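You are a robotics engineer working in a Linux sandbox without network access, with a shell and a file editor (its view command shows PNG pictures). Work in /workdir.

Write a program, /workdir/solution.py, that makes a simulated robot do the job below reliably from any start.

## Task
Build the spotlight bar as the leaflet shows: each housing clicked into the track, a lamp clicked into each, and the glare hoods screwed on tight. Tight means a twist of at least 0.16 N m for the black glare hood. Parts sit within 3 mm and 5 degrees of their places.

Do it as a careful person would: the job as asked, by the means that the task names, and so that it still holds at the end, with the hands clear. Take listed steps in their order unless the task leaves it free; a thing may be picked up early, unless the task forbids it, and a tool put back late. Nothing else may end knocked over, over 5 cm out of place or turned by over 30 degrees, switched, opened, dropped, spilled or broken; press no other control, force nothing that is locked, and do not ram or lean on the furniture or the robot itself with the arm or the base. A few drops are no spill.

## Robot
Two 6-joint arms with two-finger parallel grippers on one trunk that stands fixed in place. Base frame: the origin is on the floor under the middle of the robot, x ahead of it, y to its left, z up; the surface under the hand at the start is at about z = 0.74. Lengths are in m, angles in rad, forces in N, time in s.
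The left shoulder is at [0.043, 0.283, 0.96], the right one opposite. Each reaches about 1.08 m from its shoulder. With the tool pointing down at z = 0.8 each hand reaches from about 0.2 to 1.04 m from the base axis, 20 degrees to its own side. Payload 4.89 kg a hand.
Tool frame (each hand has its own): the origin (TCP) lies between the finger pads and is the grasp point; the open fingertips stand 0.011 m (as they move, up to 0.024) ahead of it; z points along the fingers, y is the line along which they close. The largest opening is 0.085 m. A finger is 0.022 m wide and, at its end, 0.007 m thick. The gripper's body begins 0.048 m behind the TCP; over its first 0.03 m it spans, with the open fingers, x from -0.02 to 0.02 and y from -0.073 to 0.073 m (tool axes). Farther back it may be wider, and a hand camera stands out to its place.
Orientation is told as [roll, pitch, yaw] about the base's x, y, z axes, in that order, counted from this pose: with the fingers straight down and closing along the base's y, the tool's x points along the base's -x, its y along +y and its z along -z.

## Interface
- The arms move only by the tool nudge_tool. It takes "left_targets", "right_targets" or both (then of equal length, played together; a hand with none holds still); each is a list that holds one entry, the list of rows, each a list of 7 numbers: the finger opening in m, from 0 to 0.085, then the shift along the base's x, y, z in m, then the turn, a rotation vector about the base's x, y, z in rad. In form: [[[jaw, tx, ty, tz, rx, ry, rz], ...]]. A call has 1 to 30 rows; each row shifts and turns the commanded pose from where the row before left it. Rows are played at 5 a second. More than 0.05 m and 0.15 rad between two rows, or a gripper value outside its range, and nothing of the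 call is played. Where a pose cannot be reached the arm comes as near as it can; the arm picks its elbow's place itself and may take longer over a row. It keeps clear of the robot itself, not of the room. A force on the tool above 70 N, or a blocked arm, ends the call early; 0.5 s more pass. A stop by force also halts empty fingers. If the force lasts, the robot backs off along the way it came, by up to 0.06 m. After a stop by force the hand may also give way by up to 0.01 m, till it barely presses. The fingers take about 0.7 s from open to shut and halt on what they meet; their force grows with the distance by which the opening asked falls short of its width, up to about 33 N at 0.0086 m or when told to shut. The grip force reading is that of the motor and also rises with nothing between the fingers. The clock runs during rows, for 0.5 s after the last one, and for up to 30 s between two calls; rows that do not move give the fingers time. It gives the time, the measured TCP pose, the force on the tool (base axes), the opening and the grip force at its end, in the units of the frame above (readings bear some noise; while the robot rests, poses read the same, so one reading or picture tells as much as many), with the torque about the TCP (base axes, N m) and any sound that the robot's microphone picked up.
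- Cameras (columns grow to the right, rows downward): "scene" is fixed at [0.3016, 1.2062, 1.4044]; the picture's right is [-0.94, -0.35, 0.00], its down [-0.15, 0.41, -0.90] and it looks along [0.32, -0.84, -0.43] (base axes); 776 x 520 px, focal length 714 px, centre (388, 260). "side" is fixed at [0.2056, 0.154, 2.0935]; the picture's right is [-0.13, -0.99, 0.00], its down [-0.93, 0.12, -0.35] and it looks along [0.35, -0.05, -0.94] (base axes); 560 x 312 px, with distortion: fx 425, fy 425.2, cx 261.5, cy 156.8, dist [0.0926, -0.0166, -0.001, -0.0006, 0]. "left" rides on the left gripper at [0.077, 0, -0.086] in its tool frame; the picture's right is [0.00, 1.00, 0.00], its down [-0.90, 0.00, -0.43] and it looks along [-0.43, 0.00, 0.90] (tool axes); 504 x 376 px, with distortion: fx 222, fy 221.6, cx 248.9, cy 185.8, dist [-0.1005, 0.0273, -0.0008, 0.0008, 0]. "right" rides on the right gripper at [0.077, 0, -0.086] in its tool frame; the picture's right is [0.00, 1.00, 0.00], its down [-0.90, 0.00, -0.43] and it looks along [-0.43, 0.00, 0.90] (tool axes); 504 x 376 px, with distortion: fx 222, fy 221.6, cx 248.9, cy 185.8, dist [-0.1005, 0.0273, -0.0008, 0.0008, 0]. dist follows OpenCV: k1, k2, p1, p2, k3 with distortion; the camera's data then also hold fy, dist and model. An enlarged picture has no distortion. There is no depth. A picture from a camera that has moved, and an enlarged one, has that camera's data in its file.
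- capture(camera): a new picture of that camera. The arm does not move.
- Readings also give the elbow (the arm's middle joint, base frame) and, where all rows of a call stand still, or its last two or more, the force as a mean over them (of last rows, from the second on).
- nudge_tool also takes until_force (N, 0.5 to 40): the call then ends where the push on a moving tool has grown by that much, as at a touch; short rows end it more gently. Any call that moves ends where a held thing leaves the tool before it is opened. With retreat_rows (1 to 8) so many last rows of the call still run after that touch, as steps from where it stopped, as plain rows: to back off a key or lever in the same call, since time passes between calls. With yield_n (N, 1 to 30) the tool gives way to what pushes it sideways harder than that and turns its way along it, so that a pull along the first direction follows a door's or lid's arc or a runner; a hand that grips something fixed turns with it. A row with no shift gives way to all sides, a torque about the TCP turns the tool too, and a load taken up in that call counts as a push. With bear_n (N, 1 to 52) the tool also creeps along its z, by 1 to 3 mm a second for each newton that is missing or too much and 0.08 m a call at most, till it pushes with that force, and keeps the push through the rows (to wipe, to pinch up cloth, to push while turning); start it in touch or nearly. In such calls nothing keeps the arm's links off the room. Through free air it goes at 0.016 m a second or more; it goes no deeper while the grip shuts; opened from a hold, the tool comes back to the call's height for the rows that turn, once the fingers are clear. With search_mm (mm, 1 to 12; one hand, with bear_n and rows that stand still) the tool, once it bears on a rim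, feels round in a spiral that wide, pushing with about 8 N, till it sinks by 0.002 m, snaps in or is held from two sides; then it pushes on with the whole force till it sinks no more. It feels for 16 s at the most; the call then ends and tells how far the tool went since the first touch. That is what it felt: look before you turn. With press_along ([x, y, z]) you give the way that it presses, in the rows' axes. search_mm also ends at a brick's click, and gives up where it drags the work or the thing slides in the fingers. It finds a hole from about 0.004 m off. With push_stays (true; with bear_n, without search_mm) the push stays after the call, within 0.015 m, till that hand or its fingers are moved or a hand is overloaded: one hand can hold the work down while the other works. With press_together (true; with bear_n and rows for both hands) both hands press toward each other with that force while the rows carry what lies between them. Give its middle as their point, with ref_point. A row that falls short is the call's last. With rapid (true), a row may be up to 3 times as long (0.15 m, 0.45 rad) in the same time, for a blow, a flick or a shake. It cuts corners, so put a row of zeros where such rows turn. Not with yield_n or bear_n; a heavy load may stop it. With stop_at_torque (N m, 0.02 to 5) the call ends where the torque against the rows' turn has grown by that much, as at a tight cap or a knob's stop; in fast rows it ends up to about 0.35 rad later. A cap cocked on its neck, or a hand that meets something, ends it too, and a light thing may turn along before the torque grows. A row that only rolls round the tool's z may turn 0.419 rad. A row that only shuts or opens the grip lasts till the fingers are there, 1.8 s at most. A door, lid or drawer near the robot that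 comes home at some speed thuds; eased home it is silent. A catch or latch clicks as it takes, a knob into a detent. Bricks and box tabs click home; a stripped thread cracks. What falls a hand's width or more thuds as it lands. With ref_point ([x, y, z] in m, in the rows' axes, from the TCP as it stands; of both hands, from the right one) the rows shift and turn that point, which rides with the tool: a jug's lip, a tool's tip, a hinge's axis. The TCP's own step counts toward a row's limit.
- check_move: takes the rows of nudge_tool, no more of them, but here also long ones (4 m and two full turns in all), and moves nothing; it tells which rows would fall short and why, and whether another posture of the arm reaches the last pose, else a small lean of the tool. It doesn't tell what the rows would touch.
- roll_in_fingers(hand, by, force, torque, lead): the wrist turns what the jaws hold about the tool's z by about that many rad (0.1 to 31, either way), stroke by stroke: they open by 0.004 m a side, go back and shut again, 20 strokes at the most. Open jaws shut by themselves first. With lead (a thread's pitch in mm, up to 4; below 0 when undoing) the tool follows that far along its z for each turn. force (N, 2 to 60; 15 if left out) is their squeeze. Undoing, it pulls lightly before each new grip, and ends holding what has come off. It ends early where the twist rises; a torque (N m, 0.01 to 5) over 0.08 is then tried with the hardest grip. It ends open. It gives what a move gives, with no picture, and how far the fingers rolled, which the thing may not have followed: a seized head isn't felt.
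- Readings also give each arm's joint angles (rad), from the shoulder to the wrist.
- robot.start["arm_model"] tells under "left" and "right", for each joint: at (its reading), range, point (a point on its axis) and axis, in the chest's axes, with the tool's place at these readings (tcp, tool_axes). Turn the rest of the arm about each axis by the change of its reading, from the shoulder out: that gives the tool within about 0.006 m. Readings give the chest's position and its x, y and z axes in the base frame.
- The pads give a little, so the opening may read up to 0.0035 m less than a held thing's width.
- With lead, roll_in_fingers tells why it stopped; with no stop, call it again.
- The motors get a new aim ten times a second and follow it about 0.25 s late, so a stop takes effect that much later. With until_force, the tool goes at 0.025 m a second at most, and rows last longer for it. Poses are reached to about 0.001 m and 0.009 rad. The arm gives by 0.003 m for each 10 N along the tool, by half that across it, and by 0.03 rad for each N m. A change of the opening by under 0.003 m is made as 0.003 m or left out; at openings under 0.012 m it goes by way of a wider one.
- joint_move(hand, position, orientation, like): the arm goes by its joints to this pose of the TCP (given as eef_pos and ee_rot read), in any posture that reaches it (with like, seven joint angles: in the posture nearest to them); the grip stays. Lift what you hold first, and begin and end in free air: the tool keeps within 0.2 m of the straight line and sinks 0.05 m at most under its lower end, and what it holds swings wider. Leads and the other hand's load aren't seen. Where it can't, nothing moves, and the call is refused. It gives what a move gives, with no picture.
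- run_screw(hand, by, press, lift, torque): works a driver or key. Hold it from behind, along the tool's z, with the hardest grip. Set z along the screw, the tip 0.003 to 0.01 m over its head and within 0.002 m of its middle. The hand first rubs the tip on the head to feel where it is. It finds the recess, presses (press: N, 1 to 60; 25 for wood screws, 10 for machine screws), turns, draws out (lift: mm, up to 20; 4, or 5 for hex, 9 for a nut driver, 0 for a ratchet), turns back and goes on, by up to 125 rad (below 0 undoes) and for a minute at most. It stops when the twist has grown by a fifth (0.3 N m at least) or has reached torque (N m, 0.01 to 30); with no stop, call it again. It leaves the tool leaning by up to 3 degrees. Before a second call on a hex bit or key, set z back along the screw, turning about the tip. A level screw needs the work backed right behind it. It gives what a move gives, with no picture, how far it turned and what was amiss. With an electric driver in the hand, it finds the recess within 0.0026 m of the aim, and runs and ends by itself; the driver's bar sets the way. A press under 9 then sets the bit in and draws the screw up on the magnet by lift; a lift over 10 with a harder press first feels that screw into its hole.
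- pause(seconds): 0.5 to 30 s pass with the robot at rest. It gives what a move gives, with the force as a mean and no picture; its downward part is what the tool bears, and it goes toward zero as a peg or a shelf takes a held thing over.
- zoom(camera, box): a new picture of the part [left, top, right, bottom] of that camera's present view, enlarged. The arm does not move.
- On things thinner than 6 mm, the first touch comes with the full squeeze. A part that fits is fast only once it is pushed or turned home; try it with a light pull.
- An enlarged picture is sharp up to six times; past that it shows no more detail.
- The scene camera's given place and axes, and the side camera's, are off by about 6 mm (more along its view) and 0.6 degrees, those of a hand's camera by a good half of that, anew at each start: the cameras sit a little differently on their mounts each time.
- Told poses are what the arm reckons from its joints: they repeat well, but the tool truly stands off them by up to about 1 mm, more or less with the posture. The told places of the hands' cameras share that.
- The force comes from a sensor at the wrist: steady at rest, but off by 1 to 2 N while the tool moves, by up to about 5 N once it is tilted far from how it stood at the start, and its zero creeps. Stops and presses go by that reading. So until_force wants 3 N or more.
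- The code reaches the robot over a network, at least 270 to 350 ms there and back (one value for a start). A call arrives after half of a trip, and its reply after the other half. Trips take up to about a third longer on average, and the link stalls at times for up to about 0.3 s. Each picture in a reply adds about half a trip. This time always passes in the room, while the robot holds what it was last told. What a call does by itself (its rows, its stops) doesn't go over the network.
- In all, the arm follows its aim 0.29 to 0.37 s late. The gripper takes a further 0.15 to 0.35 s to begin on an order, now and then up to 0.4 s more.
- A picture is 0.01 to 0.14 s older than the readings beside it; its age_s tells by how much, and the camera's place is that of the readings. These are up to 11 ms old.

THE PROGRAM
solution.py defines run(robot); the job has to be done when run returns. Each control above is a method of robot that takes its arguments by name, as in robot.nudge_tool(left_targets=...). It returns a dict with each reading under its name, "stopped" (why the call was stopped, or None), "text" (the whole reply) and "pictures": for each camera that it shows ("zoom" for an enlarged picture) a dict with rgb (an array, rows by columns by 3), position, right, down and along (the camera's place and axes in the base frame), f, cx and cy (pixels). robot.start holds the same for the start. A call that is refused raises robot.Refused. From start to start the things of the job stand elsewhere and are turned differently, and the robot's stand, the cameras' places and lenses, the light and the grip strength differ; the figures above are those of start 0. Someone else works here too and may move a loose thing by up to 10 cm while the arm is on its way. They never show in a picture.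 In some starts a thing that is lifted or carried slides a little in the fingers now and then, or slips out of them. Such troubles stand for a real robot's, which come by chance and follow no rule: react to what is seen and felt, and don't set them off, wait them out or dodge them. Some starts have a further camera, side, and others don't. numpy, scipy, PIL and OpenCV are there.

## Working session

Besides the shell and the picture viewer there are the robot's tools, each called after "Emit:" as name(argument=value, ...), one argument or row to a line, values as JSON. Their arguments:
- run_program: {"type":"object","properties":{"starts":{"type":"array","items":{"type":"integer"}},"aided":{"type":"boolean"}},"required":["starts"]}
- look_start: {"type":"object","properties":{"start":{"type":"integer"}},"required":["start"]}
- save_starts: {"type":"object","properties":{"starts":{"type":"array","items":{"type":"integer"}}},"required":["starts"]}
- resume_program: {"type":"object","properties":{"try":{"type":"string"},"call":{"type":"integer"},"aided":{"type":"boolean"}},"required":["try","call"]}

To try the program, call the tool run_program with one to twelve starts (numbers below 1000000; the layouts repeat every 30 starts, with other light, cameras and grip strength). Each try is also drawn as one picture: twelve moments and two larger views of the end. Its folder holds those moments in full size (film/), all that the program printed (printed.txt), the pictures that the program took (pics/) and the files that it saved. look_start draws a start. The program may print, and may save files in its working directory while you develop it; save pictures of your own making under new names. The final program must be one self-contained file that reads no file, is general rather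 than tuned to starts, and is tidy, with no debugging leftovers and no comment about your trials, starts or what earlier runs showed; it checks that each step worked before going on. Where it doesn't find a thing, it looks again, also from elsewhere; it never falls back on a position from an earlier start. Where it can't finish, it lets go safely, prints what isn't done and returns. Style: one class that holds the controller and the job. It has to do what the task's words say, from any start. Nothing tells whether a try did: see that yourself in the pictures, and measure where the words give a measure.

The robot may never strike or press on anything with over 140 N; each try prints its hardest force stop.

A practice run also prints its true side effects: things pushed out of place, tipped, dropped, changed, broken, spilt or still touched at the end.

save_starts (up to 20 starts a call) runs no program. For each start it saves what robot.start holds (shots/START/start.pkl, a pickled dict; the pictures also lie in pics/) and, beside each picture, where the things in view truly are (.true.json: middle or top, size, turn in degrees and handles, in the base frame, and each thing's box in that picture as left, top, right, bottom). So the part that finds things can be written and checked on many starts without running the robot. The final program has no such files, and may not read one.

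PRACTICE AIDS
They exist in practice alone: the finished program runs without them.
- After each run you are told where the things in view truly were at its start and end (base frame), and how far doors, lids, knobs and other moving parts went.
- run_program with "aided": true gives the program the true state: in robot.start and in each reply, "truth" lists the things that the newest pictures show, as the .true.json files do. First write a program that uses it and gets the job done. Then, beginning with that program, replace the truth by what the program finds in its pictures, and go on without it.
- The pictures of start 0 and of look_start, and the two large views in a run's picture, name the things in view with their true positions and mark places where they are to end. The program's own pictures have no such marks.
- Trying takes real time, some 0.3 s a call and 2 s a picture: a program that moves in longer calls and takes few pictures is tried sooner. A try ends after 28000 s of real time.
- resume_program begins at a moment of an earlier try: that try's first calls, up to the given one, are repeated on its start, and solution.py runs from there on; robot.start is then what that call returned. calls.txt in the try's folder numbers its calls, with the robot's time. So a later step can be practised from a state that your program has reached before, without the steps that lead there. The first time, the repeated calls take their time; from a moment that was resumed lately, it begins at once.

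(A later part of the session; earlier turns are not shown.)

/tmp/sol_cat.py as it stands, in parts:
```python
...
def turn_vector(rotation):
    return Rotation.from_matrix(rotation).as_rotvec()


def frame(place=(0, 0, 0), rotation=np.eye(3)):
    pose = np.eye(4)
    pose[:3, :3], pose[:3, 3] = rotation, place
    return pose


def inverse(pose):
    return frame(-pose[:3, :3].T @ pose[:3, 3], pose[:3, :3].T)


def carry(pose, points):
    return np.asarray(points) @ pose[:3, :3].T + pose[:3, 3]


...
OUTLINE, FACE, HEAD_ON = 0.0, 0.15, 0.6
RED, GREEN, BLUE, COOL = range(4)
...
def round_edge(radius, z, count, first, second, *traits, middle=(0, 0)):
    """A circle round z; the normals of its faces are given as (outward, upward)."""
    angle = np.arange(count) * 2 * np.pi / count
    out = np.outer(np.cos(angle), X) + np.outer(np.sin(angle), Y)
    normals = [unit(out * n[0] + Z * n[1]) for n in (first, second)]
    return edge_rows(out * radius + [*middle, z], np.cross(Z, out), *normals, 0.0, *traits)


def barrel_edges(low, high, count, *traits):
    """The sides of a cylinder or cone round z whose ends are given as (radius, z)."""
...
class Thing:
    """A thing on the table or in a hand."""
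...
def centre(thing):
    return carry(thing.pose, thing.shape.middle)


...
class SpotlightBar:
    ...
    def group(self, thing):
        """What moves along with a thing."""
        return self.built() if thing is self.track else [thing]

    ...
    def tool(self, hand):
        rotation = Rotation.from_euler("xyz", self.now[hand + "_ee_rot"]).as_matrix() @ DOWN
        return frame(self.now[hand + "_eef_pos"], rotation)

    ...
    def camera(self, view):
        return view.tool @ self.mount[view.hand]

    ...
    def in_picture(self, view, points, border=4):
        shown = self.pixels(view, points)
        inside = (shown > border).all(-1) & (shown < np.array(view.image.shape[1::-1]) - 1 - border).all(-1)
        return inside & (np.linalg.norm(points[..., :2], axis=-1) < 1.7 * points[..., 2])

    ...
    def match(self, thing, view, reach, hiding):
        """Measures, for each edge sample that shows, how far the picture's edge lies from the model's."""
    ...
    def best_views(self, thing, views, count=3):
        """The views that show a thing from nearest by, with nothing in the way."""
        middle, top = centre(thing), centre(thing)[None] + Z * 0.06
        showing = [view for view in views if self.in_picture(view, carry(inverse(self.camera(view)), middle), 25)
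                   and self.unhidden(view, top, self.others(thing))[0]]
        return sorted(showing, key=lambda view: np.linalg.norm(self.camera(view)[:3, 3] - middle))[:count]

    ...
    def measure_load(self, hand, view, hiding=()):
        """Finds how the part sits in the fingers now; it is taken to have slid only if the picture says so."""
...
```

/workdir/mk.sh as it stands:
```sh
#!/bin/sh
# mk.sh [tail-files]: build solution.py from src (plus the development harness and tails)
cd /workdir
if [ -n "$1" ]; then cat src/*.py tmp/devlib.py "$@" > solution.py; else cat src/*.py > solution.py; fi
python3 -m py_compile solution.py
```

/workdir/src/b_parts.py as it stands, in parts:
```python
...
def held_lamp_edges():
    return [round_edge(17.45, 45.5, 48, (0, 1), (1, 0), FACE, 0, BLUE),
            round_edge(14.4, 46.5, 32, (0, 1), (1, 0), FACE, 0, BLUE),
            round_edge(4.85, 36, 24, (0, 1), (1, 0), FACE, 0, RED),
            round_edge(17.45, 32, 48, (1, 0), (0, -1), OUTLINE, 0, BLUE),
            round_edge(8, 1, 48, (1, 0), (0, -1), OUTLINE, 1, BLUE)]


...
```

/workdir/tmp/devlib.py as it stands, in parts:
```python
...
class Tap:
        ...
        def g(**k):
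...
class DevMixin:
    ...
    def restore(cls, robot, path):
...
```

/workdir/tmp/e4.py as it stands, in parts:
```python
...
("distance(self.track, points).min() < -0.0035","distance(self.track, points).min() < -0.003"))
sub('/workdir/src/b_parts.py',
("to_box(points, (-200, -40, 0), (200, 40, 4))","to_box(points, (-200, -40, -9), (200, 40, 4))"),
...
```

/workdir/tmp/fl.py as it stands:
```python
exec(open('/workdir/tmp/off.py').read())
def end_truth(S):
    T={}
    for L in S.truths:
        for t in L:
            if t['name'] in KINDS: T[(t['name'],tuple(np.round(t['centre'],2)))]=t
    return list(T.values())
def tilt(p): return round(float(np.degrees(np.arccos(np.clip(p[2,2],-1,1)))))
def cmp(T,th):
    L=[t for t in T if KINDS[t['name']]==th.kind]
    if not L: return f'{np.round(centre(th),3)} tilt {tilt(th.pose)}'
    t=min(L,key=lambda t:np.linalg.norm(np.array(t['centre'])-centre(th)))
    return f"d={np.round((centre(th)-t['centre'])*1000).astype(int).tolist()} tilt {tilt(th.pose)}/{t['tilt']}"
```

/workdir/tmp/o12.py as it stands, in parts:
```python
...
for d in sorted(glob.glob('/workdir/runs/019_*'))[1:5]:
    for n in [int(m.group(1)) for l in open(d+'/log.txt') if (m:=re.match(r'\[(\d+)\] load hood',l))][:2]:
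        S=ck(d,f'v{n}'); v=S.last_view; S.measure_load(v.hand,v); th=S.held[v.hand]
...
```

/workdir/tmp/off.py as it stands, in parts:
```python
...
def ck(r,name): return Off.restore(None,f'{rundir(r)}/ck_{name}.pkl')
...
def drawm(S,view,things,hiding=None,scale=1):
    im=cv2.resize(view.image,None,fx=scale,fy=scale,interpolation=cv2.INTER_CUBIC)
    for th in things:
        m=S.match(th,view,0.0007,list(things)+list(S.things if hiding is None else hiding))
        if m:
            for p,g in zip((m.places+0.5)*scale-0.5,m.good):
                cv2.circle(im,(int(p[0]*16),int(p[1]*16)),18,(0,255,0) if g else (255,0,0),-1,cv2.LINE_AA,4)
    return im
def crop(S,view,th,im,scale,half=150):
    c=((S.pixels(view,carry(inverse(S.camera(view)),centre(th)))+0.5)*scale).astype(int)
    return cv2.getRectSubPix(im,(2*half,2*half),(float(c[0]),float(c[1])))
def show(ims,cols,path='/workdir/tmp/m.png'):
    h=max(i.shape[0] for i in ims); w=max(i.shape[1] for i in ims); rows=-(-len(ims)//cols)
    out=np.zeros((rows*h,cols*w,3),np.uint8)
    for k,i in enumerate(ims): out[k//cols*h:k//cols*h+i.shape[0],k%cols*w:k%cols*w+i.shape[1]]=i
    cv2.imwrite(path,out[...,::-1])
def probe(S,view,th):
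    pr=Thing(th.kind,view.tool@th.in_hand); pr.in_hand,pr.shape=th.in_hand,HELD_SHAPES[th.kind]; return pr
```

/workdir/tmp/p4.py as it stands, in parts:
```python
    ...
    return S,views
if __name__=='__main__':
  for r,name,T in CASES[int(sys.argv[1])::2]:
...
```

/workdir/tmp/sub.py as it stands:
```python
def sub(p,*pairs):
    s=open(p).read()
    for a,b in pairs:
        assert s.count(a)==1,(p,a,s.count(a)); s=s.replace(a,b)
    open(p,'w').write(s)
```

```bash
cd /workdir; cat > tmp/p9.py <<'EOF'
exec(open('/workdir/tmp/fl.py').read())
S=ck(347,'s292'); V=S.views; ims=[]
th=Thing('lamp',frame((0.659,-0.188,0.745)))
B=sorted([v for v in V if S.in_picture(v,carry(inverse(S.camera(v)),centre(th)),25)],key=lambda v:np.linalg.norm(S.camera(v)[:3,3]-centre(th)))[:8]
G=S.best_views(th,V,5)
for v in B:
    print(S.camera(v)[:3,3].round(2),any(v is g for g in G))
    ims.append(crop(S,v,th,cv2.resize(v.image,None,fx=3,fy=3,interpolation=cv2.INTER_CUBIC),3,140))
show(ims,4)
EOF
python3 tmp/p9.py; grep -n "bar\|stock" runs/025_start347/log.txt | cut -c1-90 | head -40
```

```text
[ 0.72 -0.27  1.12] True
[ 0.58 -0.27  1.12] True
[ 0.58 -0.05  1.12] False
[ 0.7  -0.13  1.16] True
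[0.58 0.05 1.12] False
[ 0.7  -0.4   1.16] True
[ 0.42 -0.    1.12] True
[ 0.42 -0.13  1.16] False
1:[18] stock False table 0.74 trac[0.527, -0.16, 0.753] leaf[0.871, -0.033, 0.762] hous[0.
2:[48] stock True table 0.74 trac[0.528, -0.161, 0.753] leaf[0.871, -0.032, 0.762] hous[0.
5:[69] stock True table 0.7401 trac[0.53, -0.156, 0.753] leaf[0.873, -0.027, 0.762] hous[0
13:[80] bar [-0.9  0.3 -0.2] 0.0019 share 0.9
14:[81] bar [-0.1 -0.2  0. ] -0.0001 share 1.0
22:[98] bar [0.  1.5 0.4] -0.0006 share 0.98
23:[99] bar [-0.2  0.3  0. ] -0.0005 share 1.0
35:[123] bar [-0.2  0.  -0. ] -0.0017 share 0.87
36:[124] bar [-0.   0.3  0. ] -0.0012 share 1.0
47:[158] stock True table 0.7401 trac[0.531, -0.156, 0.753] leaf[0.872, -0.027, 0.762] hoo
53:[169] bar [-1.1  0.1  0. ] -0.0008 share 0.82
54:[170] bar [ 0.1 -0.   0.2] -0.0014 share 0.93
63:[204] stock False table 0.7401 trac[0.53, -0.156, 0.753] leaf[0.872, -0.026, 0.762] hoo
64:[234] stock False table 0.7401 trac[0.531, -0.156, 0.753] leaf[0.872, -0.026, 0.762] ho
71:[262] stock False table 0.7401 trac[0.53, -0.156, 0.753] leaf[0.872, -0.027, 0.762] hoo
73:[292] stock True table 0.7401 trac[0.53, -0.156, 0.753] leaf[0.872, -0.027, 0.762] hood
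77:[302] bar [-1.   1.5  0.1] 0.0005 share 0.9
78:[303] bar [-0.5  0.3  0.2] -0.0025 share 0.93
86:[330] stock False table 0.7401 trac[0.522, -0.15, 0.753] leaf[0.872, -0.027, 0.762] hoo
88:[360] stock True table 0.7401 trac[0.523, -0.151, 0.753] leaf[0.872, -0.027, 0.762] hoo
93:[381] stock False table 0.7401 trac[0.523, -0.151, 0.753] leaf[0.873, -0.027, 0.762] ho
94:[411] stock False table 0.7401 trac[0.523, -0.151, 0.753] leaf[0.873, -0.027, 0.762] ho
97:[429] stock False table 0.7401 trac[0.523, -0.15, 0.753] leaf[0.873, -0.026, 0.763] hoo
99:[459] stock True table 0.7401 trac[0.523, -0.151, 0.753] leaf[0.873, -0.026, 0.763] hoo
104:[480] stock False table 0.7401 trac[0.522, -0.15, 0.753] leaf[0.873, -0.027, 0.763] ho
105:[510] stock False table 0.7401 trac[0.523, -0.151, 0.753] leaf[0.873, -0.027, 0.763] h
108:[528] stock False table 0.7401 trac[0.523, -0.15, 0.753] leaf[0.872, -0.027, 0.763] ho
110:[558] stock True table 0.7401 trac[0.523, -0.151, 0.753] leaf[0.872, -0.027, 0.763] ho
115:[579] stock False table 0.7401 trac[0.521, -0.151, 0.753] leaf[0.872, -0.027, 0.763] h
116:[609] stock False table 0.7401 trac[0.523, -0.151, 0.753] leaf[0.872, -0.027, 0.763] h
```

View /workdir/tmp/m.png

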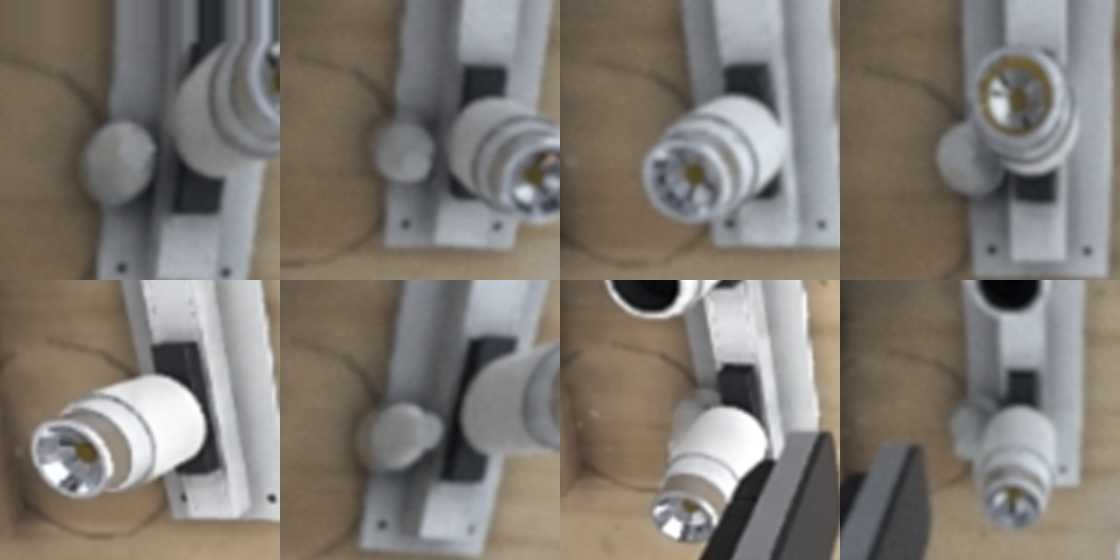

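```bash
cd /workdir; cat > tmp/p10.py <<'EOF'
exec(open('/workdir/tmp/fl.py').read())
LEANED=[(334,249),(334,288),(338,297),(338,337),(341,267),(341,269),(343,189),(343,191),(343,221),(347,301),(349,180),(349,198),(349,223),(352,227),(352,324)]
if __name__=='__main__':
  ims=[]
  for r,n in LEANED[:12] if len(sys.argv)<2 else LEANED[3:]:
    S=ck(r,f'v{n}'); v=S.last_view; th=S.held[v.hand]
    pr=probe(S,v,th); im=drawm(S,v,[pr],[],1)
    cv2.putText(im,f'{r} {n}',(5,20),0,0.6,(255,255,0),2); ims.append(cv2.resize(im,(400,300),interpolation=cv2.INTER_AREA))
  show(ims,4)
EOF
python3 tmp/p10.py x
```

```text
(no output)
```

View /workdir/tmp/m.png

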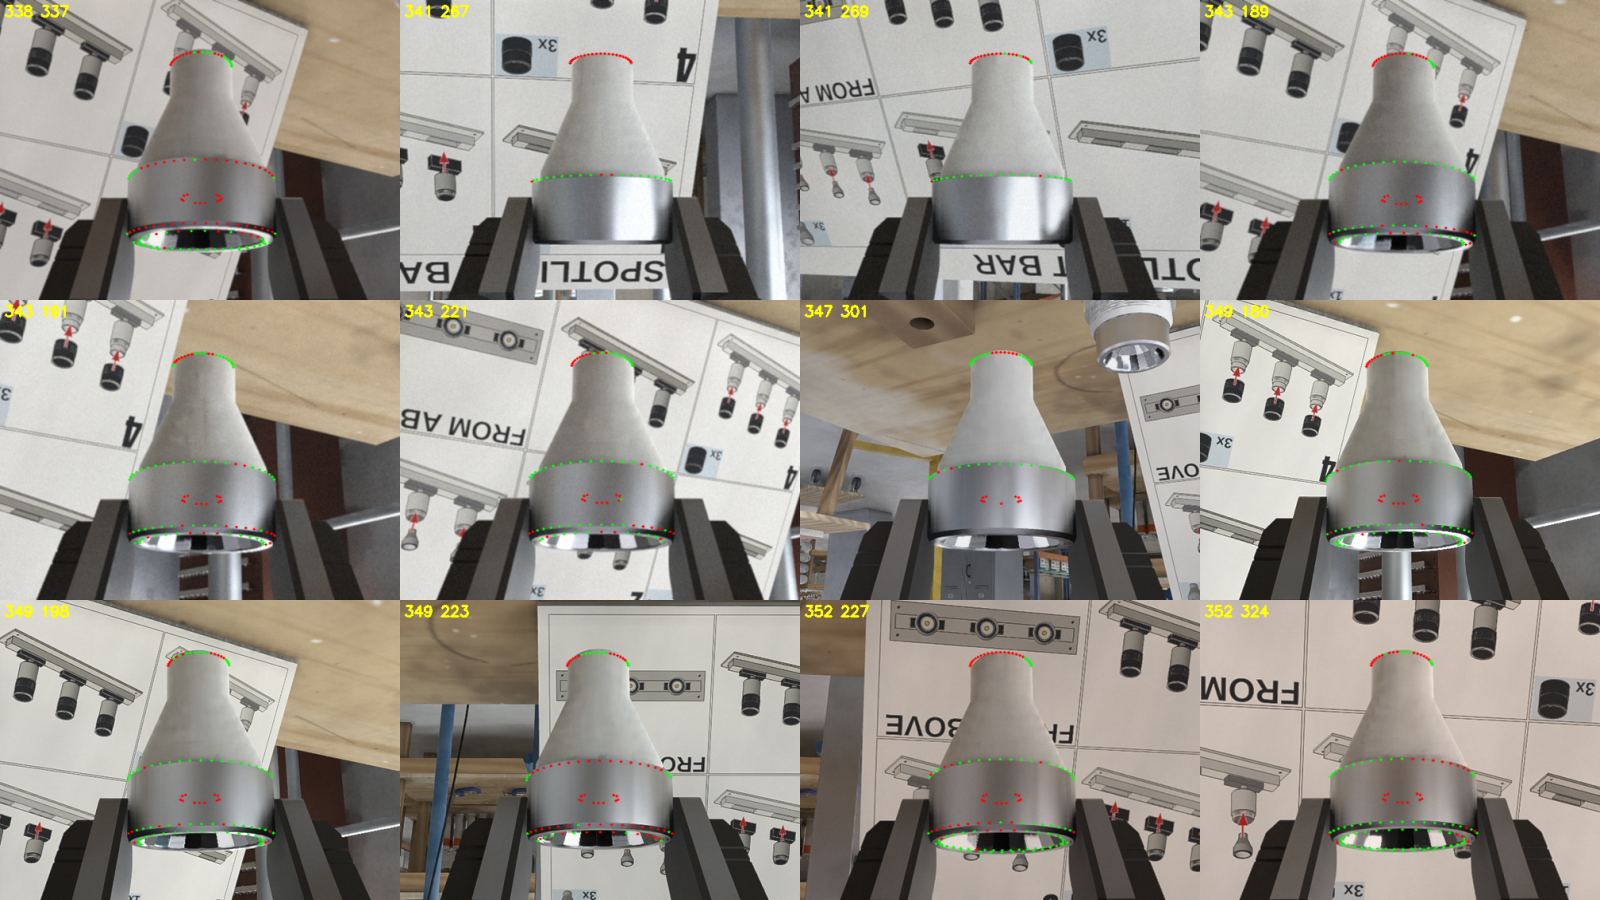

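```bash
cd /workdir; cat > tmp/p11.py <<'EOF'
exec(open('/workdir/tmp/p10.py').read().split("if __name__")[0])
class R(Off):
    def fit(s,g,*a,**k):
        r=super().fit(g,*a,**k); s.rec.append((r,g[0].pose)); return r
def cases(kind):
    out=[]
    for f in sorted(glob.glob('/workdir/runs/0*/log.txt')):
        for l in open(f):
            m=re.match(r'\[(\d+)\] load '+kind,l)
            if m and os.path.exists(p:=f[:-7]+f'ck_v{m.group(1)}.pkl'): out.append(p)
    return out
def run_all(C,verbose=False):
    res=[]
    for S,name in C:
        v=S.last_view; th=S.held[v.hand]; keep=th.in_hand; S.rec=[]
        try: S.measure_load(v.hand,v); ok=True
        except Trouble: ok=False
        d=inverse(keep)@th.in_hand; final=v.tool@th.in_hand; th.in_hand=keep
        far=[r for r,p in S.rec if np.linalg.norm(p[:3,3]-final[:3,3])>0.003]
        res.append((name,ok,round(S.rec[0][0],2),round(max(r for r,p in S.rec),2),round(max(far+[0]),2),np.round(d[:3,3]*1000,1).tolist(),round(np.linalg.norm(turn_vector(d[:3,:3])[:2]),3)))
    return res
def load(kind):
    C=[]
    for p in cases(kind):
        S=R.restore(None,p)
        if S.held[S.last_view.hand] and S.last_view.image.any(): C.append((S,p[14:].replace('start','').replace('/ck_v',' ')[:-4]))
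    return C
if __name__=='__main__':
    C=load(sys.argv[1])
    for r in run_all(C):
        if r[2]<0.91 or r[0][:3]=='025' or np.abs(r[5]).max()>1.5: print(*r)
EOF
cat > tmp/e5.py <<'EOF'
import sys; sys.path.insert(0,'/workdir/tmp')
from sub import sub
sub('/workdir/src/b_parts.py',
("""    return [round_edge(17.45, 45.5, 48, (0, 1), (1, 0), FACE, 0, BLUE),
            round_edge(14.4, 46.5, 32, (0, 1), (1, 0), FACE, 0, BLUE),
            round_edge(4.85, 36, 24, (0, 1), (1, 0), FACE, 0, RED),
            round_edge(17.45, 32, 48, (1, 0), (0, -1), OUTLINE, 0, BLUE),
            round_edge(8, 1, 48, (1, 0), (0, -1), OUTLINE, 1, BLUE)]""",
"""    return (barrel_edges((8, 1), (8, 12), 6, 0, BLUE) + barrel_edges((8, 12), (17.2, 32), 10, 0, BLUE)
            + [round_edge(17.45, 45.5, 48, (0, 1), (1, 0), FACE, 0, BLUE),
               round_edge(14.4, 46.5, 32, (0, 1), (1, 0), FACE, 0, BLUE),
               round_edge(4.85, 36, 24, (0, 1), (1, 0), HEAD_ON, 0, RED),
               round_edge(17.45, 32, 48, (1, 0), (0, -1), OUTLINE, 0, BLUE),
               round_edge(8, 1, 48, (1, 0), (0, -1), OUTLINE, 0, BLUE)])"""))
EOF
python3 tmp/e5.py; python3 tmp/p11.py lamp
```

```text
019_100 166 True 0.92 0.92 0 [0.3, -0.1, -3.6] 0.003
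019_104 304 True 0.93 0.93 0 [-0.3, 0.0, -4.1] 0.002
019_116 271 True 0.9 0.9 0.54 [-0.2, 0.0, -0.1] 0.001
019_94 167 True 0.94 0.94 0 [-1.2, 0.0, -3.2] 0.006
019_94 182 True 0.95 0.95 0 [-1.0, 0.2, -3.9] 0.005
020_138 121 True 0.93 0.93 0 [-0.3, -0.1, -4.1] 0.005
025_334 210 True 0.95 0.95 0 [-0.2, 0.3, 0.5] 0.007
025_334 249 True 0.92 0.92 0 [-0.3, 0.0, -0.4] 0.004
025_334 288 True 0.95 0.95 0 [-0.2, 0.6, 0.3] 0.008
025_338 209 True 0.95 0.95 0 [-0.3, 0.3, 0.2] 0.008
025_338 297 True 0.91 0.91 0 [0.1, 0.5, -0.3] 0.003
025_338 337 True 0.9 0.9 0.61 [0.0, 0.7, -0.2] 0.004
025_341 101 True 0.98 0.98 0 [-0.5, 0.1, 0.1] 0.005
025_341 116 True 0.94 0.94 0 [-0.6, 0.1, 0.2] 0.007
025_341 267 True 0.86 0.87 0.75 [0.5, 0.9, 0.4] 0.005
025_341 269 True 0.9 0.9 0.68 [0.5, 0.9, 0.4] 0.005
025_343 189 True 0.87 0.87 0.84 [0.3, 1.1, 0.4] 0.009
025_343 191 True 0.9 0.9 0.79 [0.2, 1.4, 0.5] 0.006
025_343 221 True 0.89 0.91 0.67 [0.3, 0.5, 0.4] 0.008
025_343 276 True 0.97 0.97 0 [-0.6, 0.4, -0.4] 0.008
025_345 153 True 0.97 0.97 0 [-0.3, 0.3, -0.2] 0.01
025_345 287 True 0.91 0.91 0 [-0.6, 0.2, 0.1] 0.008
025_345 304 True 0.97 0.97 0 [-0.4, 0.1, -0.1] 0.003
025_347 168 True 0.94 0.94 0 [-0.5, -0.5, -0.2] 0.012
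025_347 301 True 0.96 0.96 0 [0.2, 0.3, -0.2] 0.002
025_349 180 True 0.92 0.92 0 [0.1, 0.5, -0.1] 0.002
025_349 198 True 0.91 0.92 0.86 [-0.3, 1.4, 0.4] 0.009
025_349 223 True 0.92 0.92 0 [0.3, 0.7, -0.4] 0.004
025_352 154 True 0.96 0.96 0 [-0.3, 0.4, 0.3] 0.013
025_352 227 True 0.92 0.92 0 [0.2, 0.4, 0.3] 0.006
025_352 324 True 0.88 0.89 0.83 [0.2, 0.4, -0.1] 0.003
```

```bash
cd /workdir; sed -n '245,249p' runs/025_start343/tap.txt | cut -c1-330; echo; grep -n "RECOVER" runs/025_start352/log.txt runs/025_start338/log.txt; sed -n '/^\[279\] stock/,/^\[316\] fallen/p' runs/025_start352/log.txt | cut -c1-120;  sed -n '293,297p' runs/025_start352/tap.txt | cut -c1-330; sed -n '/^\[208\] stock/,/^\[256\] fallen/p' runs/025_start341/log.txt | cut -c1-320
```

```text
245 t=691.1 nudge_tool right {'until_force': 8, 'rows': (4, 0.0528, [-0.0, -0.006, -0.02, 0.0116, 0.0044, 0.0011])} -> p[0.5589, -0.0049, 0.8258] r[0.004, 0.484, 1.574] F[-1.4, -2.1, 0.0] T[0.29, -0.16, 0.11] w0.0532 g0.0 stop=None []
246 t=695.1 nudge_tool right {'until_force': 5, 'rows': (15, 0.0528, [0.0, 0.0, -0.0504, 0.0, 0.0, 0.0])} -> p[0.5593, -0.0048, 0.7745] r[0.004, 0.484, 1.574] F[-1.4, -1.9, -0.8] T[0.21, -0.17, 0.11] w0.0532 g0.0 stop=None []
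247 t=696.9 nudge_tool right {'rows': (1, 0.0238, [0.0, 0.0, 0.0, 0.0, 0.0, 0.0])} -> p[0.5593, -0.0047, 0.7747] r[0.004, 0.485, 1.574] F[-1.3, -1.8, -0.3] T[0.19, -0.18, 0.11] w0.0345 g36.2 stop=None []
248 t=698.9 nudge_tool right {'rows': (6, 0.0238, [0.0, 0.0, 0.07, 0.0, 0.0, 0.0])} -> p[0.5593, -0.0045, 0.8445] r[0.004, 0.483, 1.574] F[-1.2, -1.5, -1.8] T[0.08, -0.16, 0.08] w0.024 g0.2 stop=stopped in row 6 (right hand): the held thing left the tool; the commanded pose is now the measured one ['stopped in row 6 (right hand)
249 t=701.0 nudge_tool right {'rows': (6, 0.0238, [0.0, 0.0, 0.07, 0.0, 0.0, 0.0])} -> p[0.559, -0.0045, 0.9145] r[0.004, 0.483, 1.574] F[-1.1, -1.7, -1.3] T[0.16, -0.14, 0.05] w0.024 g0.0 stop=None []

runs/025_start352/log.txt:28:[81] RECOVER
runs/025_start352/log.txt:45:[127] RECOVER
runs/025_start352/log.txt:63:[171] RECOVER
runs/025_start352/log.txt:72:[201] RECOVER
runs/025_start352/log.txt:85:[239] RECOVER
runs/025_start352/log.txt:91:[260] RECOVER
runs/025_start352/log.txt:103:[297] RECOVER
runs/025_start338/log.txt:8:[45] RECOVER
runs/025_start338/log.txt:16:[72] RECOVER
runs/025_start338/log.txt:38:[130] RECOVER
runs/025_start338/log.txt:60:[183] RECOVER
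runs/025_start338/log.txt:78:[227] RECOVER
runs/025_start338/log.txt:85:[257] RECOVER
runs/025_start338/log.txt:102:[309] RECOVER
[279] stock True table 0.7404 trac[0.704, -0.17, 0.754] leaf[0.865, -0.026, 0.762] hood[0.508, -0.172, 0.762] hood[0.487
[279] PICK lamp right -2.36 [ 0.5047 -0.361   0.7681] 0.053
[281] sight lamp [0.86] [ 0.5172 -0.3597  0.7638] 180
[281] sight hood [0.83] [ 0.4874 -0.2533  0.7627] 0
[281] sight lamp [0.85] [ 0.5173 -0.3597  0.7638] 180
[285] SET DOWN
[289] PICK lamp right 0.79 [ 0.4751 -0.3762  0.775 ] 0.053
[291] sight lamp [0.91] [ 0.4748 -0.4139  0.7546] 73
[293] sight lamp [1.0] [ 0.4751 -0.4143  0.7546] 73
[297] RECOVER
Looking again, since the lamp has slipped out of the fingers.
[316] fallen lamp [ 0.49   -0.4201  0.7546] tilt 73 False False 0.97 any
293 capture right
294 t=762.5 nudge_tool right {'until_force': 8, 'rows': (3, 0.0528, [0.0008, -0.0007, -0.0198, 0.0081, -0.0022, -0.0116])} -> p[0.4772, -0.3835, 0.8252] r[-0.003, 0.482, 1.501] F[0.2, 1.1, 1.6] T[-0.01, -0.03, 0.03] w0.0532 g0.0 stop=None []
295 t=766.4 nudge_tool right {'until_force': 5, 'rows': (15, 0.0528, [0.0, 0.0, -0.0497, 0.0, 0.0, 0.0])} -> p[0.4773, -0.3838, 0.7757] r[-0.003, 0.482, 1.501] F[0.0, 0.9, 1.8] T[0.01, -0.07, 0.03] w0.0532 g0.1 stop=None []
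296 t=768.0 nudge_tool right {'rows': (1, 0.0238, [0.0, 0.0, 0.0, 0.0, 0.0, 0.0])} -> p[0.4773, -0.3838, 0.7759] r[-0.003, 0.482, 1.501] F[0.2, 1.3, 2.1] T[-0.04, -0.04, 0.01] w0.0348 g37.7 stop=None []
297 t=770.0 nudge_tool right {'rows': (6, 0.0238, [0.0, 0.0, 0.07, 0.0, 0.0, 0.0])} -> p[0.4772, -0.3837, 0.8457] r[-0.003, 0.482, 1.501] F[0.2, 1.4, 0.8] T[-0.11, -0.03, -0.01] w0.0245 g0.1 stop=stopped in row 6 (right hand): the held thing left the tool; the commanded pose is now the measured one ['stopped in row 6 (right hand
[208] stock True table 0.7398 trac[0.773, 0.12, 0.753] leaf[0.892, 0.123, 0.762] hood[0.555, -0.159, 0.762] hood[0.612, 0.123, 0.762] hood[0.653, 0.198, 0.762] bloc[0.788, -0.298, 0.757] hous[0.765, 0.245, 0.8] hous[0.773, 0.12, 0.8] hous[0.781, -0.005, 0.8] lamp[0.782, -0.005, 0.844] lamp[0.773, 0.12, 0.844] lamp[0.66
[208] PUSH FREE lamp [0.665  0.1345 0.754 ] None
[208] PUSH FREE hood [0.6124 0.1227 0.7622] ('right', array([-0.0424, -0.0424,  0.    ]))
[213] RECOVER
Looking again, since no lamp could be taken.
[232] fallen hood [0.5746 0.0811 0.7622] tilt 0 False False 1.0 any
[232] stock True table 0.7398 trac[0.773, 0.12, 0.753] leaf[0.892, 0.123, 0.762] hood[0.555, -0.159, 0.762] hood[0.652, 0.198, 0.762] bloc[0.788, -0.298, 0.757] hous[0.765, 0.245, 0.8] hous[0.773, 0.12, 0.8] hous[0.781, -0.004, 0.8] lamp[0.781, -0.004, 0.844] lamp[0.773, 0.121, 0.844] lamp[0.664, 0.135, 0.754] hood[0.5
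[232] PUSH FREE lamp [0.6643 0.1349 0.754 ] ('left', array([-0.023 , -0.0554,  0.    ]))
[238] RECOVER
Looking again, since no lamp could be taken.
[256] fallen lamp [0.6495 0.0879 0.754 ] tilt 73 False False 0.99 any
```

```bash
cd /workdir; sed -i "s/^QUOTA = .*/QUOTA = {'housing': 0, 'lamp': 0, 'hood': 2}; UPTO = 10; FUSES = [0, 0, 0, 1]; LATE = 0.85/" tmp/sab.py; ./mk.sh tmp/dev1.py tmp/sab.py
```

```text
(no output)
```

Emit:
run_program(
  starts=[372,375,378,381,383,385,387,389],
)

```text
start 372: the program ran to its end; ended at 1029 s after 366 calls; force stops 0; side effects: none; picture: runs/026_start372/film.png
truly, at the start (base frame, m): white lighting track middle [0.76, -0.049, 0.753], turned -89.0 degrees; white spot housing middle [0.48, 0.033, 0.762], turned -18.0 degrees; white spot housing middle [0.875, 0.116, 0.762], turned 174.0 degrees; white spot housing middle [0.533, 0.265, 0.762], turned -152.0 degrees; reflector lamp middle [0.722, -0.354, 0.782], turned -93.0 degrees; reflector lamp middle [0.789, -0.357, 0.782], turned -93.0 degrees; reflector lamp middle [0.857, -0.36, 0.782], turned -93.0 degrees; black glare hood middle [0.718, 0.25, 0.762], turned 11.0 degrees; black glare hood middle [0.841, 0.256, 0.762], turned 141.0 degrees; black glare hood middle [0.63, -0.156, 0.762], turned 123.0 degrees; wooden lamp block middle [0.789, -0.357, 0.757], turned -93.0 degrees
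truly, at the end (base frame, m): white lighting track middle [0.759, -0.049, 0.753], turned -89.0 degrees; white spot housing middle [0.758, 0.076, 0.8], turned 91.0 degrees; white spot housing middle [0.761, -0.174, 0.8], turned 91.0 degrees; white spot housing middle [0.759, -0.049, 0.8], turned 91.0 degrees; reflector lamp middle [0.758, 0.076, 0.844], turned -62.0 degrees; reflector lamp middle [0.759, -0.049, 0.844], turned -62.0 degrees; reflector lamp middle [0.761, -0.174, 0.844], turned -92.0 degrees; black glare hood middle [0.758, 0.076, 0.863], turned -12.0 degrees; black glare hood middle [0.759, -0.049, 0.863], turned -125.0 degrees; black glare hood middle [0.761, -0.174, 0.863], turned 118.0 degrees
fast 9 calls 366 real 1386 | DROP hood 143 [ 0.761 -0.176  0.905] | the hood!. | [164] fallen hood [ 0.7612 -0.1738  0.8677] tilt 0 True False 0.96 any | DROP hood 216 [0.817 0.204 0.854] | the hood!. | [236] fallen hood [0.859  0.3236 0.7625] tilt 0 False False 1.0 any | [303] SET DOWN

start 375: the program ran to its end; ended at 1043 s after 360 calls; force stops 0; side effects: none; picture: runs/026_start375/film.png
truly, at the start (base frame, m): white lighting track middle [0.528, 0.154, 0.753], turned 178.0 degrees; white spot housing middle [0.739, 0.032, 0.762], turned -65.0 degrees; white spot housing middle [0.63, -0.035, 0.762], turned 165.0 degrees; white spot housing middle [0.705, 0.283, 0.762], turned 78.0 degrees; reflector lamp middle [0.661, -0.335, 0.782], turned -112.0 degrees; reflector lamp middle [0.724, -0.361, 0.782], turned -112.0 degrees; reflector lamp middle [0.787, -0.387, 0.782], turned -112.0 degrees; black glare hood middle [0.807, 0.165, 0.762], turned 133.0 degrees; black glare hood middle [0.589, -0.168, 0.762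], turned -95.0 degrees; black glare hood middle [0.713, -0.163, 0.762], turned 84.0 degrees; wooden lamp block middle [0.724, -0.361, 0.757], turned -112.0 degrees
truly, at the end (base frame, m): white lighting track middle [0.528, 0.153, 0.753], turned 178.0 degrees; white spot housing middle [0.528, 0.153, 0.8], turned 178.0 degrees; white spot housing middle [0.403, 0.158, 0.8], turned 178.0 degrees; white spot housing middle [0.653, 0.149, 0.8], turned -1.0 degrees; reflector lamp middle [0.653, 0.149, 0.844], turned -84.0 degrees; reflector lamp middle [0.403, 0.158, 0.844], turned -54.0 degrees; reflector lamp middle [0.528, 0.153, 0.844], turned -84.0 degrees; black glare hood middle [0.528, 0.153, 0.863], turned -43.0 degrees; black glare hood middle [0.653, 0.149, 0.863], turned -54.0 degrees; black glare hood middle [0.403, 0.158, 0.863], turned 124.0 degrees
fast 9 calls 360 real 1406 | DROP hood 192 [0.705 0.163 0.926] | the hood!. | [212] fallen hood [0.7779 0.1975 0.762 ] tilt 0 False False 1.0 any | [280] SET DOWN | DROP hood 282 [ 0.584 -0.046  0.798] | the hood!. | [303] fallen hood [ 0.5454 -0.1233  0.7626] tilt 89 False False 1.0 any

start 378: the program ran to its end; ended at 1074 s after 400 calls; force stops 0; side effects: none; picture: runs/026_start378/film.png
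truly, at the start (base frame, m): white lighting track middle [0.731, 0.028, 0.753], turned -92.0 degrees; white spot housing middle [0.54, 0.381, 0.762], turned 132.0 degrees; white spot housing middle [0.774, 0.311, 0.762], turned -115.0 degrees; white spot housing middle [0.782, 0.451, 0.762], turned -144.0 degrees; reflector lamp middle [0.566, -0.243, 0.782], turned -102.0 degrees; reflector lamp middle [0.633, -0.257, 0.782], turned -102.0 degrees; reflector lamp middle [0.699, -0.272, 0.782], turned -102.0 degrees; black glare hood middle [0.497, -0.14, 0.762], turned -86.0 degrees; black glare hood middle [0.407, 0.109, 0.762], turned 124.0 degrees; black glare hood middle [0.827, -0.027, 0.762], turned -69.0 degrees; wooden lamp block middle [0.633, -0.257, 0.757], turned -102.0 degrees
truly, at the end (base frame, m): white lighting track middle [0.731, 0.028, 0.753], turned -93.0 degrees; white spot housing middle [0.737, 0.153, 0.8], turned 87.0 degrees; white spot housing middle [0.725, -0.096, 0.8], turned 88.0 degrees; white spot housing middle [0.731, 0.028, 0.8], turned 87.0 degrees; reflector lamp middle [0.737, 0.153, 0.844], turned -75.0 degrees; reflector lamp middle [0.725, -0.096, 0.844], turned -75.0 degrees; reflector lamp middle [0.731, 0.028, 0.844], turned -75.0 degrees; black glare hood middle [0.731, 0.028, 0.863], turned -85.0 degrees; black glare hood middle [0.737, 0.153, 0.863], turned 170.0 degrees; black glare hood middle [0.725, -0.096, 0.863], turned -135.0 degrees
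fast 9 calls 400 real 1378 | DROP hood 175 [0.496 0.087 0.853] | the hood!. | [196] fallen hood [0.495  0.0857 0.7625] tilt 0 False False 1.0 any | DROP hood 265 [0.732 0.027 0.922] | the hood!. | [285] fallen hood [0.7318 0.0276 0.867 ] tilt 0 True False 0.95 any | [337] SET DOWN

start 381: the program ran to its end; ended at 1065 s after 382 calls; force stops 0; side effects: none; picture: runs/026_start381/film.png
truly, at the start (base frame, m): white lighting track middle [0.722, 0.106, 0.753], turned -97.0 degrees; white spot housing middle [0.741, 0.463, 0.762], turned 38.0 degrees; white spot housing middle [0.498, 0.213, 0.762], turned -169.0 degrees; white spot housing middle [0.948, 0.429, 0.762], turned 179.0 degrees; reflector lamp middle [0.692, -0.24, 0.782], turned -53.0 degrees; reflector lamp middle [0.746, -0.199, 0.782], turned -53.0 degrees; reflector lamp middle [0.801, -0.159, 0.782], turned -53.0 degrees; black glare hood middle [0.842, 0.207, 0.762], turned -92.0 degrees; black glare hood middle [0.462, 0.089, 0.762], turned -18.0 degrees; black glare hood middle [0.6, 0.126, 0.762], turned -49.0 degrees; wooden lamp block middle [0.746, -0.199, 0.757], turned -53.0 degrees
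truly, at the end (base frame, m): white lighting track middle [0.722, 0.107, 0.753], turned -97.0 degrees; white spot housing middle [0.738, 0.231, 0.8], turned 83.0 degrees; white spot housing middle [0.722, 0.107, 0.8], turned 83.0 degrees; white spot housing middle [0.707, -0.017, 0.8], turned 83.0 degrees; reflector lamp middle [0.707, -0.017, 0.844], turned -30.0 degrees; reflector lamp middle [0.722, 0.107, 0.844], turned -30.0 degrees; reflector lamp middle [0.738, 0.231, 0.844], turned -30.0 degrees; black glare hood middle [0.722, 0.107, 0.863], turned -126.0 degrees; black glare hood middle [0.707, -0.017, 0.863], turned -77.0 degrees; black glare hood middle [0.738, 0.231, 0.863], turned -40.0 degrees
fast 9 calls 382 real 1387 | [77] SET DOWN | DROP hood 155 [0.645 0.065 0.872] | the hood!. | [176] fallen hood [0.6456 0.0627 0.7633] tilt 0 False False 0.96 any | DROP hood 185 [0.546 0.131 0.857] | the hood!. | [205] fallen hood [0.573  0.2139 0.7633] tilt 0 False False 1.0 any | [323] SET DOWN

start 383: the program ran to its end; ended at 1334 s after 525 calls; force stops 0; side effects: sb hood2 is still touched; picture: runs/026_start383/film.png
truly, at the start (base frame, m): white lighting track middle [0.77, 0.075, 0.753], turned -90.0 degrees; white spot housing middle [0.885, 0.098, 0.762], turned -32.0 degrees; white spot housing middle [0.91, 0.471, 0.762], turned -168.0 degrees; white spot housing middle [0.598, 0.472, 0.762], turned 1.0 degrees; reflector lamp middle [0.612, -0.183, 0.782], turned -94.0 degrees; reflector lamp middle [0.68, -0.188, 0.782], turned -94.0 degrees; reflector lamp middle [0.748, -0.192, 0.782], turned -94.0 degrees; black glare hood middle [0.728, 0.336, 0.762], turned 176.0 degrees; black glare hood middle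 [0.615, 0.223, 0.762], turned 122.0 degrees; black glare hood middle [0.646, 0.002, 0.762], turned -45.0 degrees; wooden lamp block middle [0.68, -0.188, 0.757], turned -94.0 degrees
truly, at the end (base frame, m): white lighting track middle [0.77, 0.075, 0.753], turned -90.0 degrees; white spot housing middle [0.77, -0.05, 0.8], turned 90.0 degrees; white spot housing middle [0.771, 0.2, 0.8], turned 90.0 degrees; white spot housing middle [0.77, 0.075, 0.8], turned 90.0 degrees; reflector lamp middle [0.771, 0.2, 0.844], turned -63.0 degrees; reflector lamp middle [0.77, 0.075, 0.844], turned -93.0 degrees; reflector lamp middle [0.77, -0.05, 0.844], turned -64.0 degrees; black glare hood middle [0.771, 0.2, 0.863], turned -139.0 degrees; black glare hood middle [0.771, -0.049, 0.908], turned 110.0 degrees; black glare hood middle [0.77, 0.075, 0.863], turned -27.0 degrees; wooden lamp block middle [0.68, -0.187, 0.757], turned -93.0 degrees; leaflet middle [1.059, 0.075, 0.873], turned -90.0 degrees
fast 8 calls 525 real 1858 | [77] SET DOWN | DROP hood 153 [0.666 0.215 0.861] | the hood!. | [173] fallen hood [0.6698 0.1482 0.7645] tilt 89 False False 1.0 any | the hood isn't where it was. | [195] fallen hood [0.6725 0.3311 0.7627] tilt 0 False False 1.0 any | DROP hood 256 [0.689 0.309 0.841] | the hood!. | [277] fallen hood [0.7093 0.3171 0.7627] tilt 0 False False 1.0 any | the hood doesn't go into its seat. | the hood doesn't go into its seat. | [441] SET DOWN | the hood doesn't go into its seat.

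start 385: the program ran to its end; ended at 1199 s after 430 calls; force stops 0; side effects: none; picture: runs/026_start385/film.png
truly, at the start (base frame, m): white lighting track middle [0.747, -0.034, 0.753], turned -89.0 degrees; white spot housing middle [0.572, 0.07, 0.762], turned 52.0 degrees; white spot housing middle [0.781, 0.245, 0.762], turned -88.0 degrees; white spot housing middle [0.875, 0.101, 0.762], turned 139.0 degrees; reflector lamp middle [0.761, -0.31, 0.782], turned -84.0 degrees; reflector lamp middle [0.829, -0.303, 0.782], turned -84.0 degrees; reflector lamp middle [0.896, -0.296, 0.782], turned -84.0 degrees; black glare hood middle [0.884, 0.241, 0.762], turned 118.0 degrees; black glare hood middle [0.651, -0.097, 0.762], turned -140.0 degrees; black glare hood middle [0.88, -0.104, 0.762], turned -107.0 degrees; wooden lamp block middle [0.829, -0.303, 0.757], turned -84.0 degrees
truly, at the end (base frame, m): white lighting track middle [0.747, -0.034, 0.753], turned -89.0 degrees; white spot housing middle [0.746, 0.091, 0.8], turned 91.0 degrees; white spot housing middle [0.747, -0.034, 0.8], turned 90.0 degrees; white spot housing middle [0.748, -0.159, 0.8], turned 91.0 degrees; reflector lamp middle [0.746, 0.091, 0.844], turned -53.0 degrees; reflector lamp middle [0.747, -0.034, 0.844], turned -53.0 degrees; reflector lamp middle [0.748, -0.159, 0.844], turned -80.0 degrees; black glare hood middle [0.746, 0.091, 0.863], turned 105.0 degrees; black glare hood middle [0.747, -0.034, 0.863], turned -94.0 degrees; black glare hood middle [0.748, -0.159, 0.863], turned -100.0 degrees
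fast 9 calls 430 real 1604 | the housing!. | [63] fallen housing [0.5604 0.0641 0.7647] tilt 73 False False 0.95 any | the housing!. | [107] fallen housing [0.7736 0.2218 0.7628] tilt 90 False False 0.95 any | [139] SET DOWN | DROP hood 215 [0.871 0.214 0.833] | the hood!. | [236] fallen hood [0.8703 0.2149 0.7627] tilt 0 False False 1.0 any | DROP hood 310 [ 0.747 -0.033  0.888] | the hood!. | [331] fallen hood [ 0.747  -0.0334  0.8674] tilt 0 True False 0.96 any

start 387: the program ran to its end; ended at 1060 s after 376 calls; force stops 0; side effects: none; picture: runs/026_start387/film.png
truly, at the start (base frame, m): white lighting track middle [0.672, 0.014, 0.753], turned -87.0 degrees; white spot housing middle [0.457, 0.219, 0.762], turned -130.0 degrees; white spot housing middle [0.645, 0.334, 0.762], turned -145.0 degrees; white spot housing middle [0.914, 0.292, 0.762], turned -176.0 degrees; reflector lamp middle [0.639, -0.364, 0.782], turned -75.0 degrees; reflector lamp middle [0.705, -0.347, 0.782], turned -75.0 degrees; reflector lamp middle [0.771, -0.33, 0.782], turned -75.0 degrees; black glare hood middle [0.454, -0.136, 0.762], turned -161.0 degrees; black glare hood middle [0.574, 0.006, 0.762], turned -84.0 degrees; black glare hood middle [0.788, 0.03, 0.762], turned -117.0 degrees; wooden lamp block middle [0.705, -0.347, 0.757], turned -75.0 degrees
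truly, at the end (base frame, m): white lighting track middle [0.672, 0.015, 0.753], turned -87.0 degrees; white spot housing middle [0.677, -0.11, 0.8], turned 93.0 degrees; white spot housing middle [0.672, 0.015, 0.8], turned 93.0 degrees; white spot housing middle [0.666, 0.14, 0.8], turned 92.0 degrees; reflector lamp middle [0.677, -0.11, 0.844], turned -73.0 degrees; reflector lamp middle [0.672, 0.015, 0.844], turned -44.0 degrees; reflector lamp middle [0.666, 0.14, 0.844], turned -43.0 degrees; black glare hood middle [0.672, 0.015, 0.863], turned -148.0 degrees; black glare hood middle [0.666, 0.14, 0.863], turned -23.0 degrees; black glare hood middle [0.677, -0.11, 0.863], turned 50.0 degrees
fast 9 calls 376 real 1432 | DROP hood 147 [0.65  0.117 0.919] | the hood!. | [168] fallen hood [0.4481 0.101  0.7646] tilt 89 False False 0.99 any | DROP hood 177 [ 0.725 -0.05   0.888] | the hood!. | [197] fallen hood [ 0.7469 -0.0514  0.7626] tilt 0 False False 0.89 any

start 389: the program ran to its end; ended at 1001 s after 352 calls; force stops 0; side effects: none; picture: runs/026_start389/film.png
truly, at the start (base frame, m): white lighting track middle [0.672, -0.051, 0.753], turned -88.0 degrees; white spot housing middle [0.374, 0.12, 0.762], turned -36.0 degrees; white spot housing middle [0.539, 0.32, 0.762], turned -17.0 degrees; white spot housing middle [0.774, -0.06, 0.762], turned -175.0 degrees; reflector lamp middle [0.684, -0.36, 0.782], turned -85.0 degrees; reflector lamp middle [0.752, -0.353, 0.782], turned -85.0 degrees; reflector lamp middle [0.819, -0.347, 0.782], turned -85.0 degrees; black glare hood middle [0.552, 0.181, 0.762], turned -11.0 degrees; black glare hood middle [0.545, 0.011, 0.762], turned -56.0 degrees; black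 glare hood middle [0.729, -0.441, 0.762], turned 178.0 degrees; wooden lamp block middle [0.752, -0.353, 0.757], turned -85.0 degrees; leaflet middle [0.945, -0.063, 0.873], turned -87.0 degrees
truly, at the end (base frame, m): white lighting track middle [0.671, -0.052, 0.753], turned -88.0 degrees; white spot housing middle [0.667, 0.073, 0.8], turned 92.0 degrees; white spot housing middle [0.671, -0.052, 0.8], turned 92.0 degrees; white spot housing middle [0.674, -0.177, 0.8], turned 92.0 degrees; reflector lamp middle [0.671, -0.052, 0.844], turned -53.0 degrees; reflector lamp middle [0.674, -0.177, 0.844], turned -83.0 degrees; reflector lamp middle [0.667, 0.073, 0.844], turned -53.0 degrees; black glare hood middle [0.667, 0.073, 0.863], turned -9.0 degrees; black glare hood middle [0.671, -0.052, 0.863], turned -33.0 degrees; black glare hood middle [0.674, -0.177, 0.863], turned -124.0 degrees
fast 9 calls 352 real 1310 | the housing isn't where it was. | [59] fallen housing [0.339  0.066  0.7632] tilt 90 False False 0.91 any | DROP hood 162 [0.667 0.074 0.938] | the hood!. | [183] fallen hood [0.6678 0.0748 0.8678] tilt 0 True False 1.0 any | DROP hood 236 [ 0.67  -0.051  0.872] | the hood!. | [256] fallen hood [ 0.6699 -0.0509  0.868 ] tilt 0 True False 0.97 any
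```

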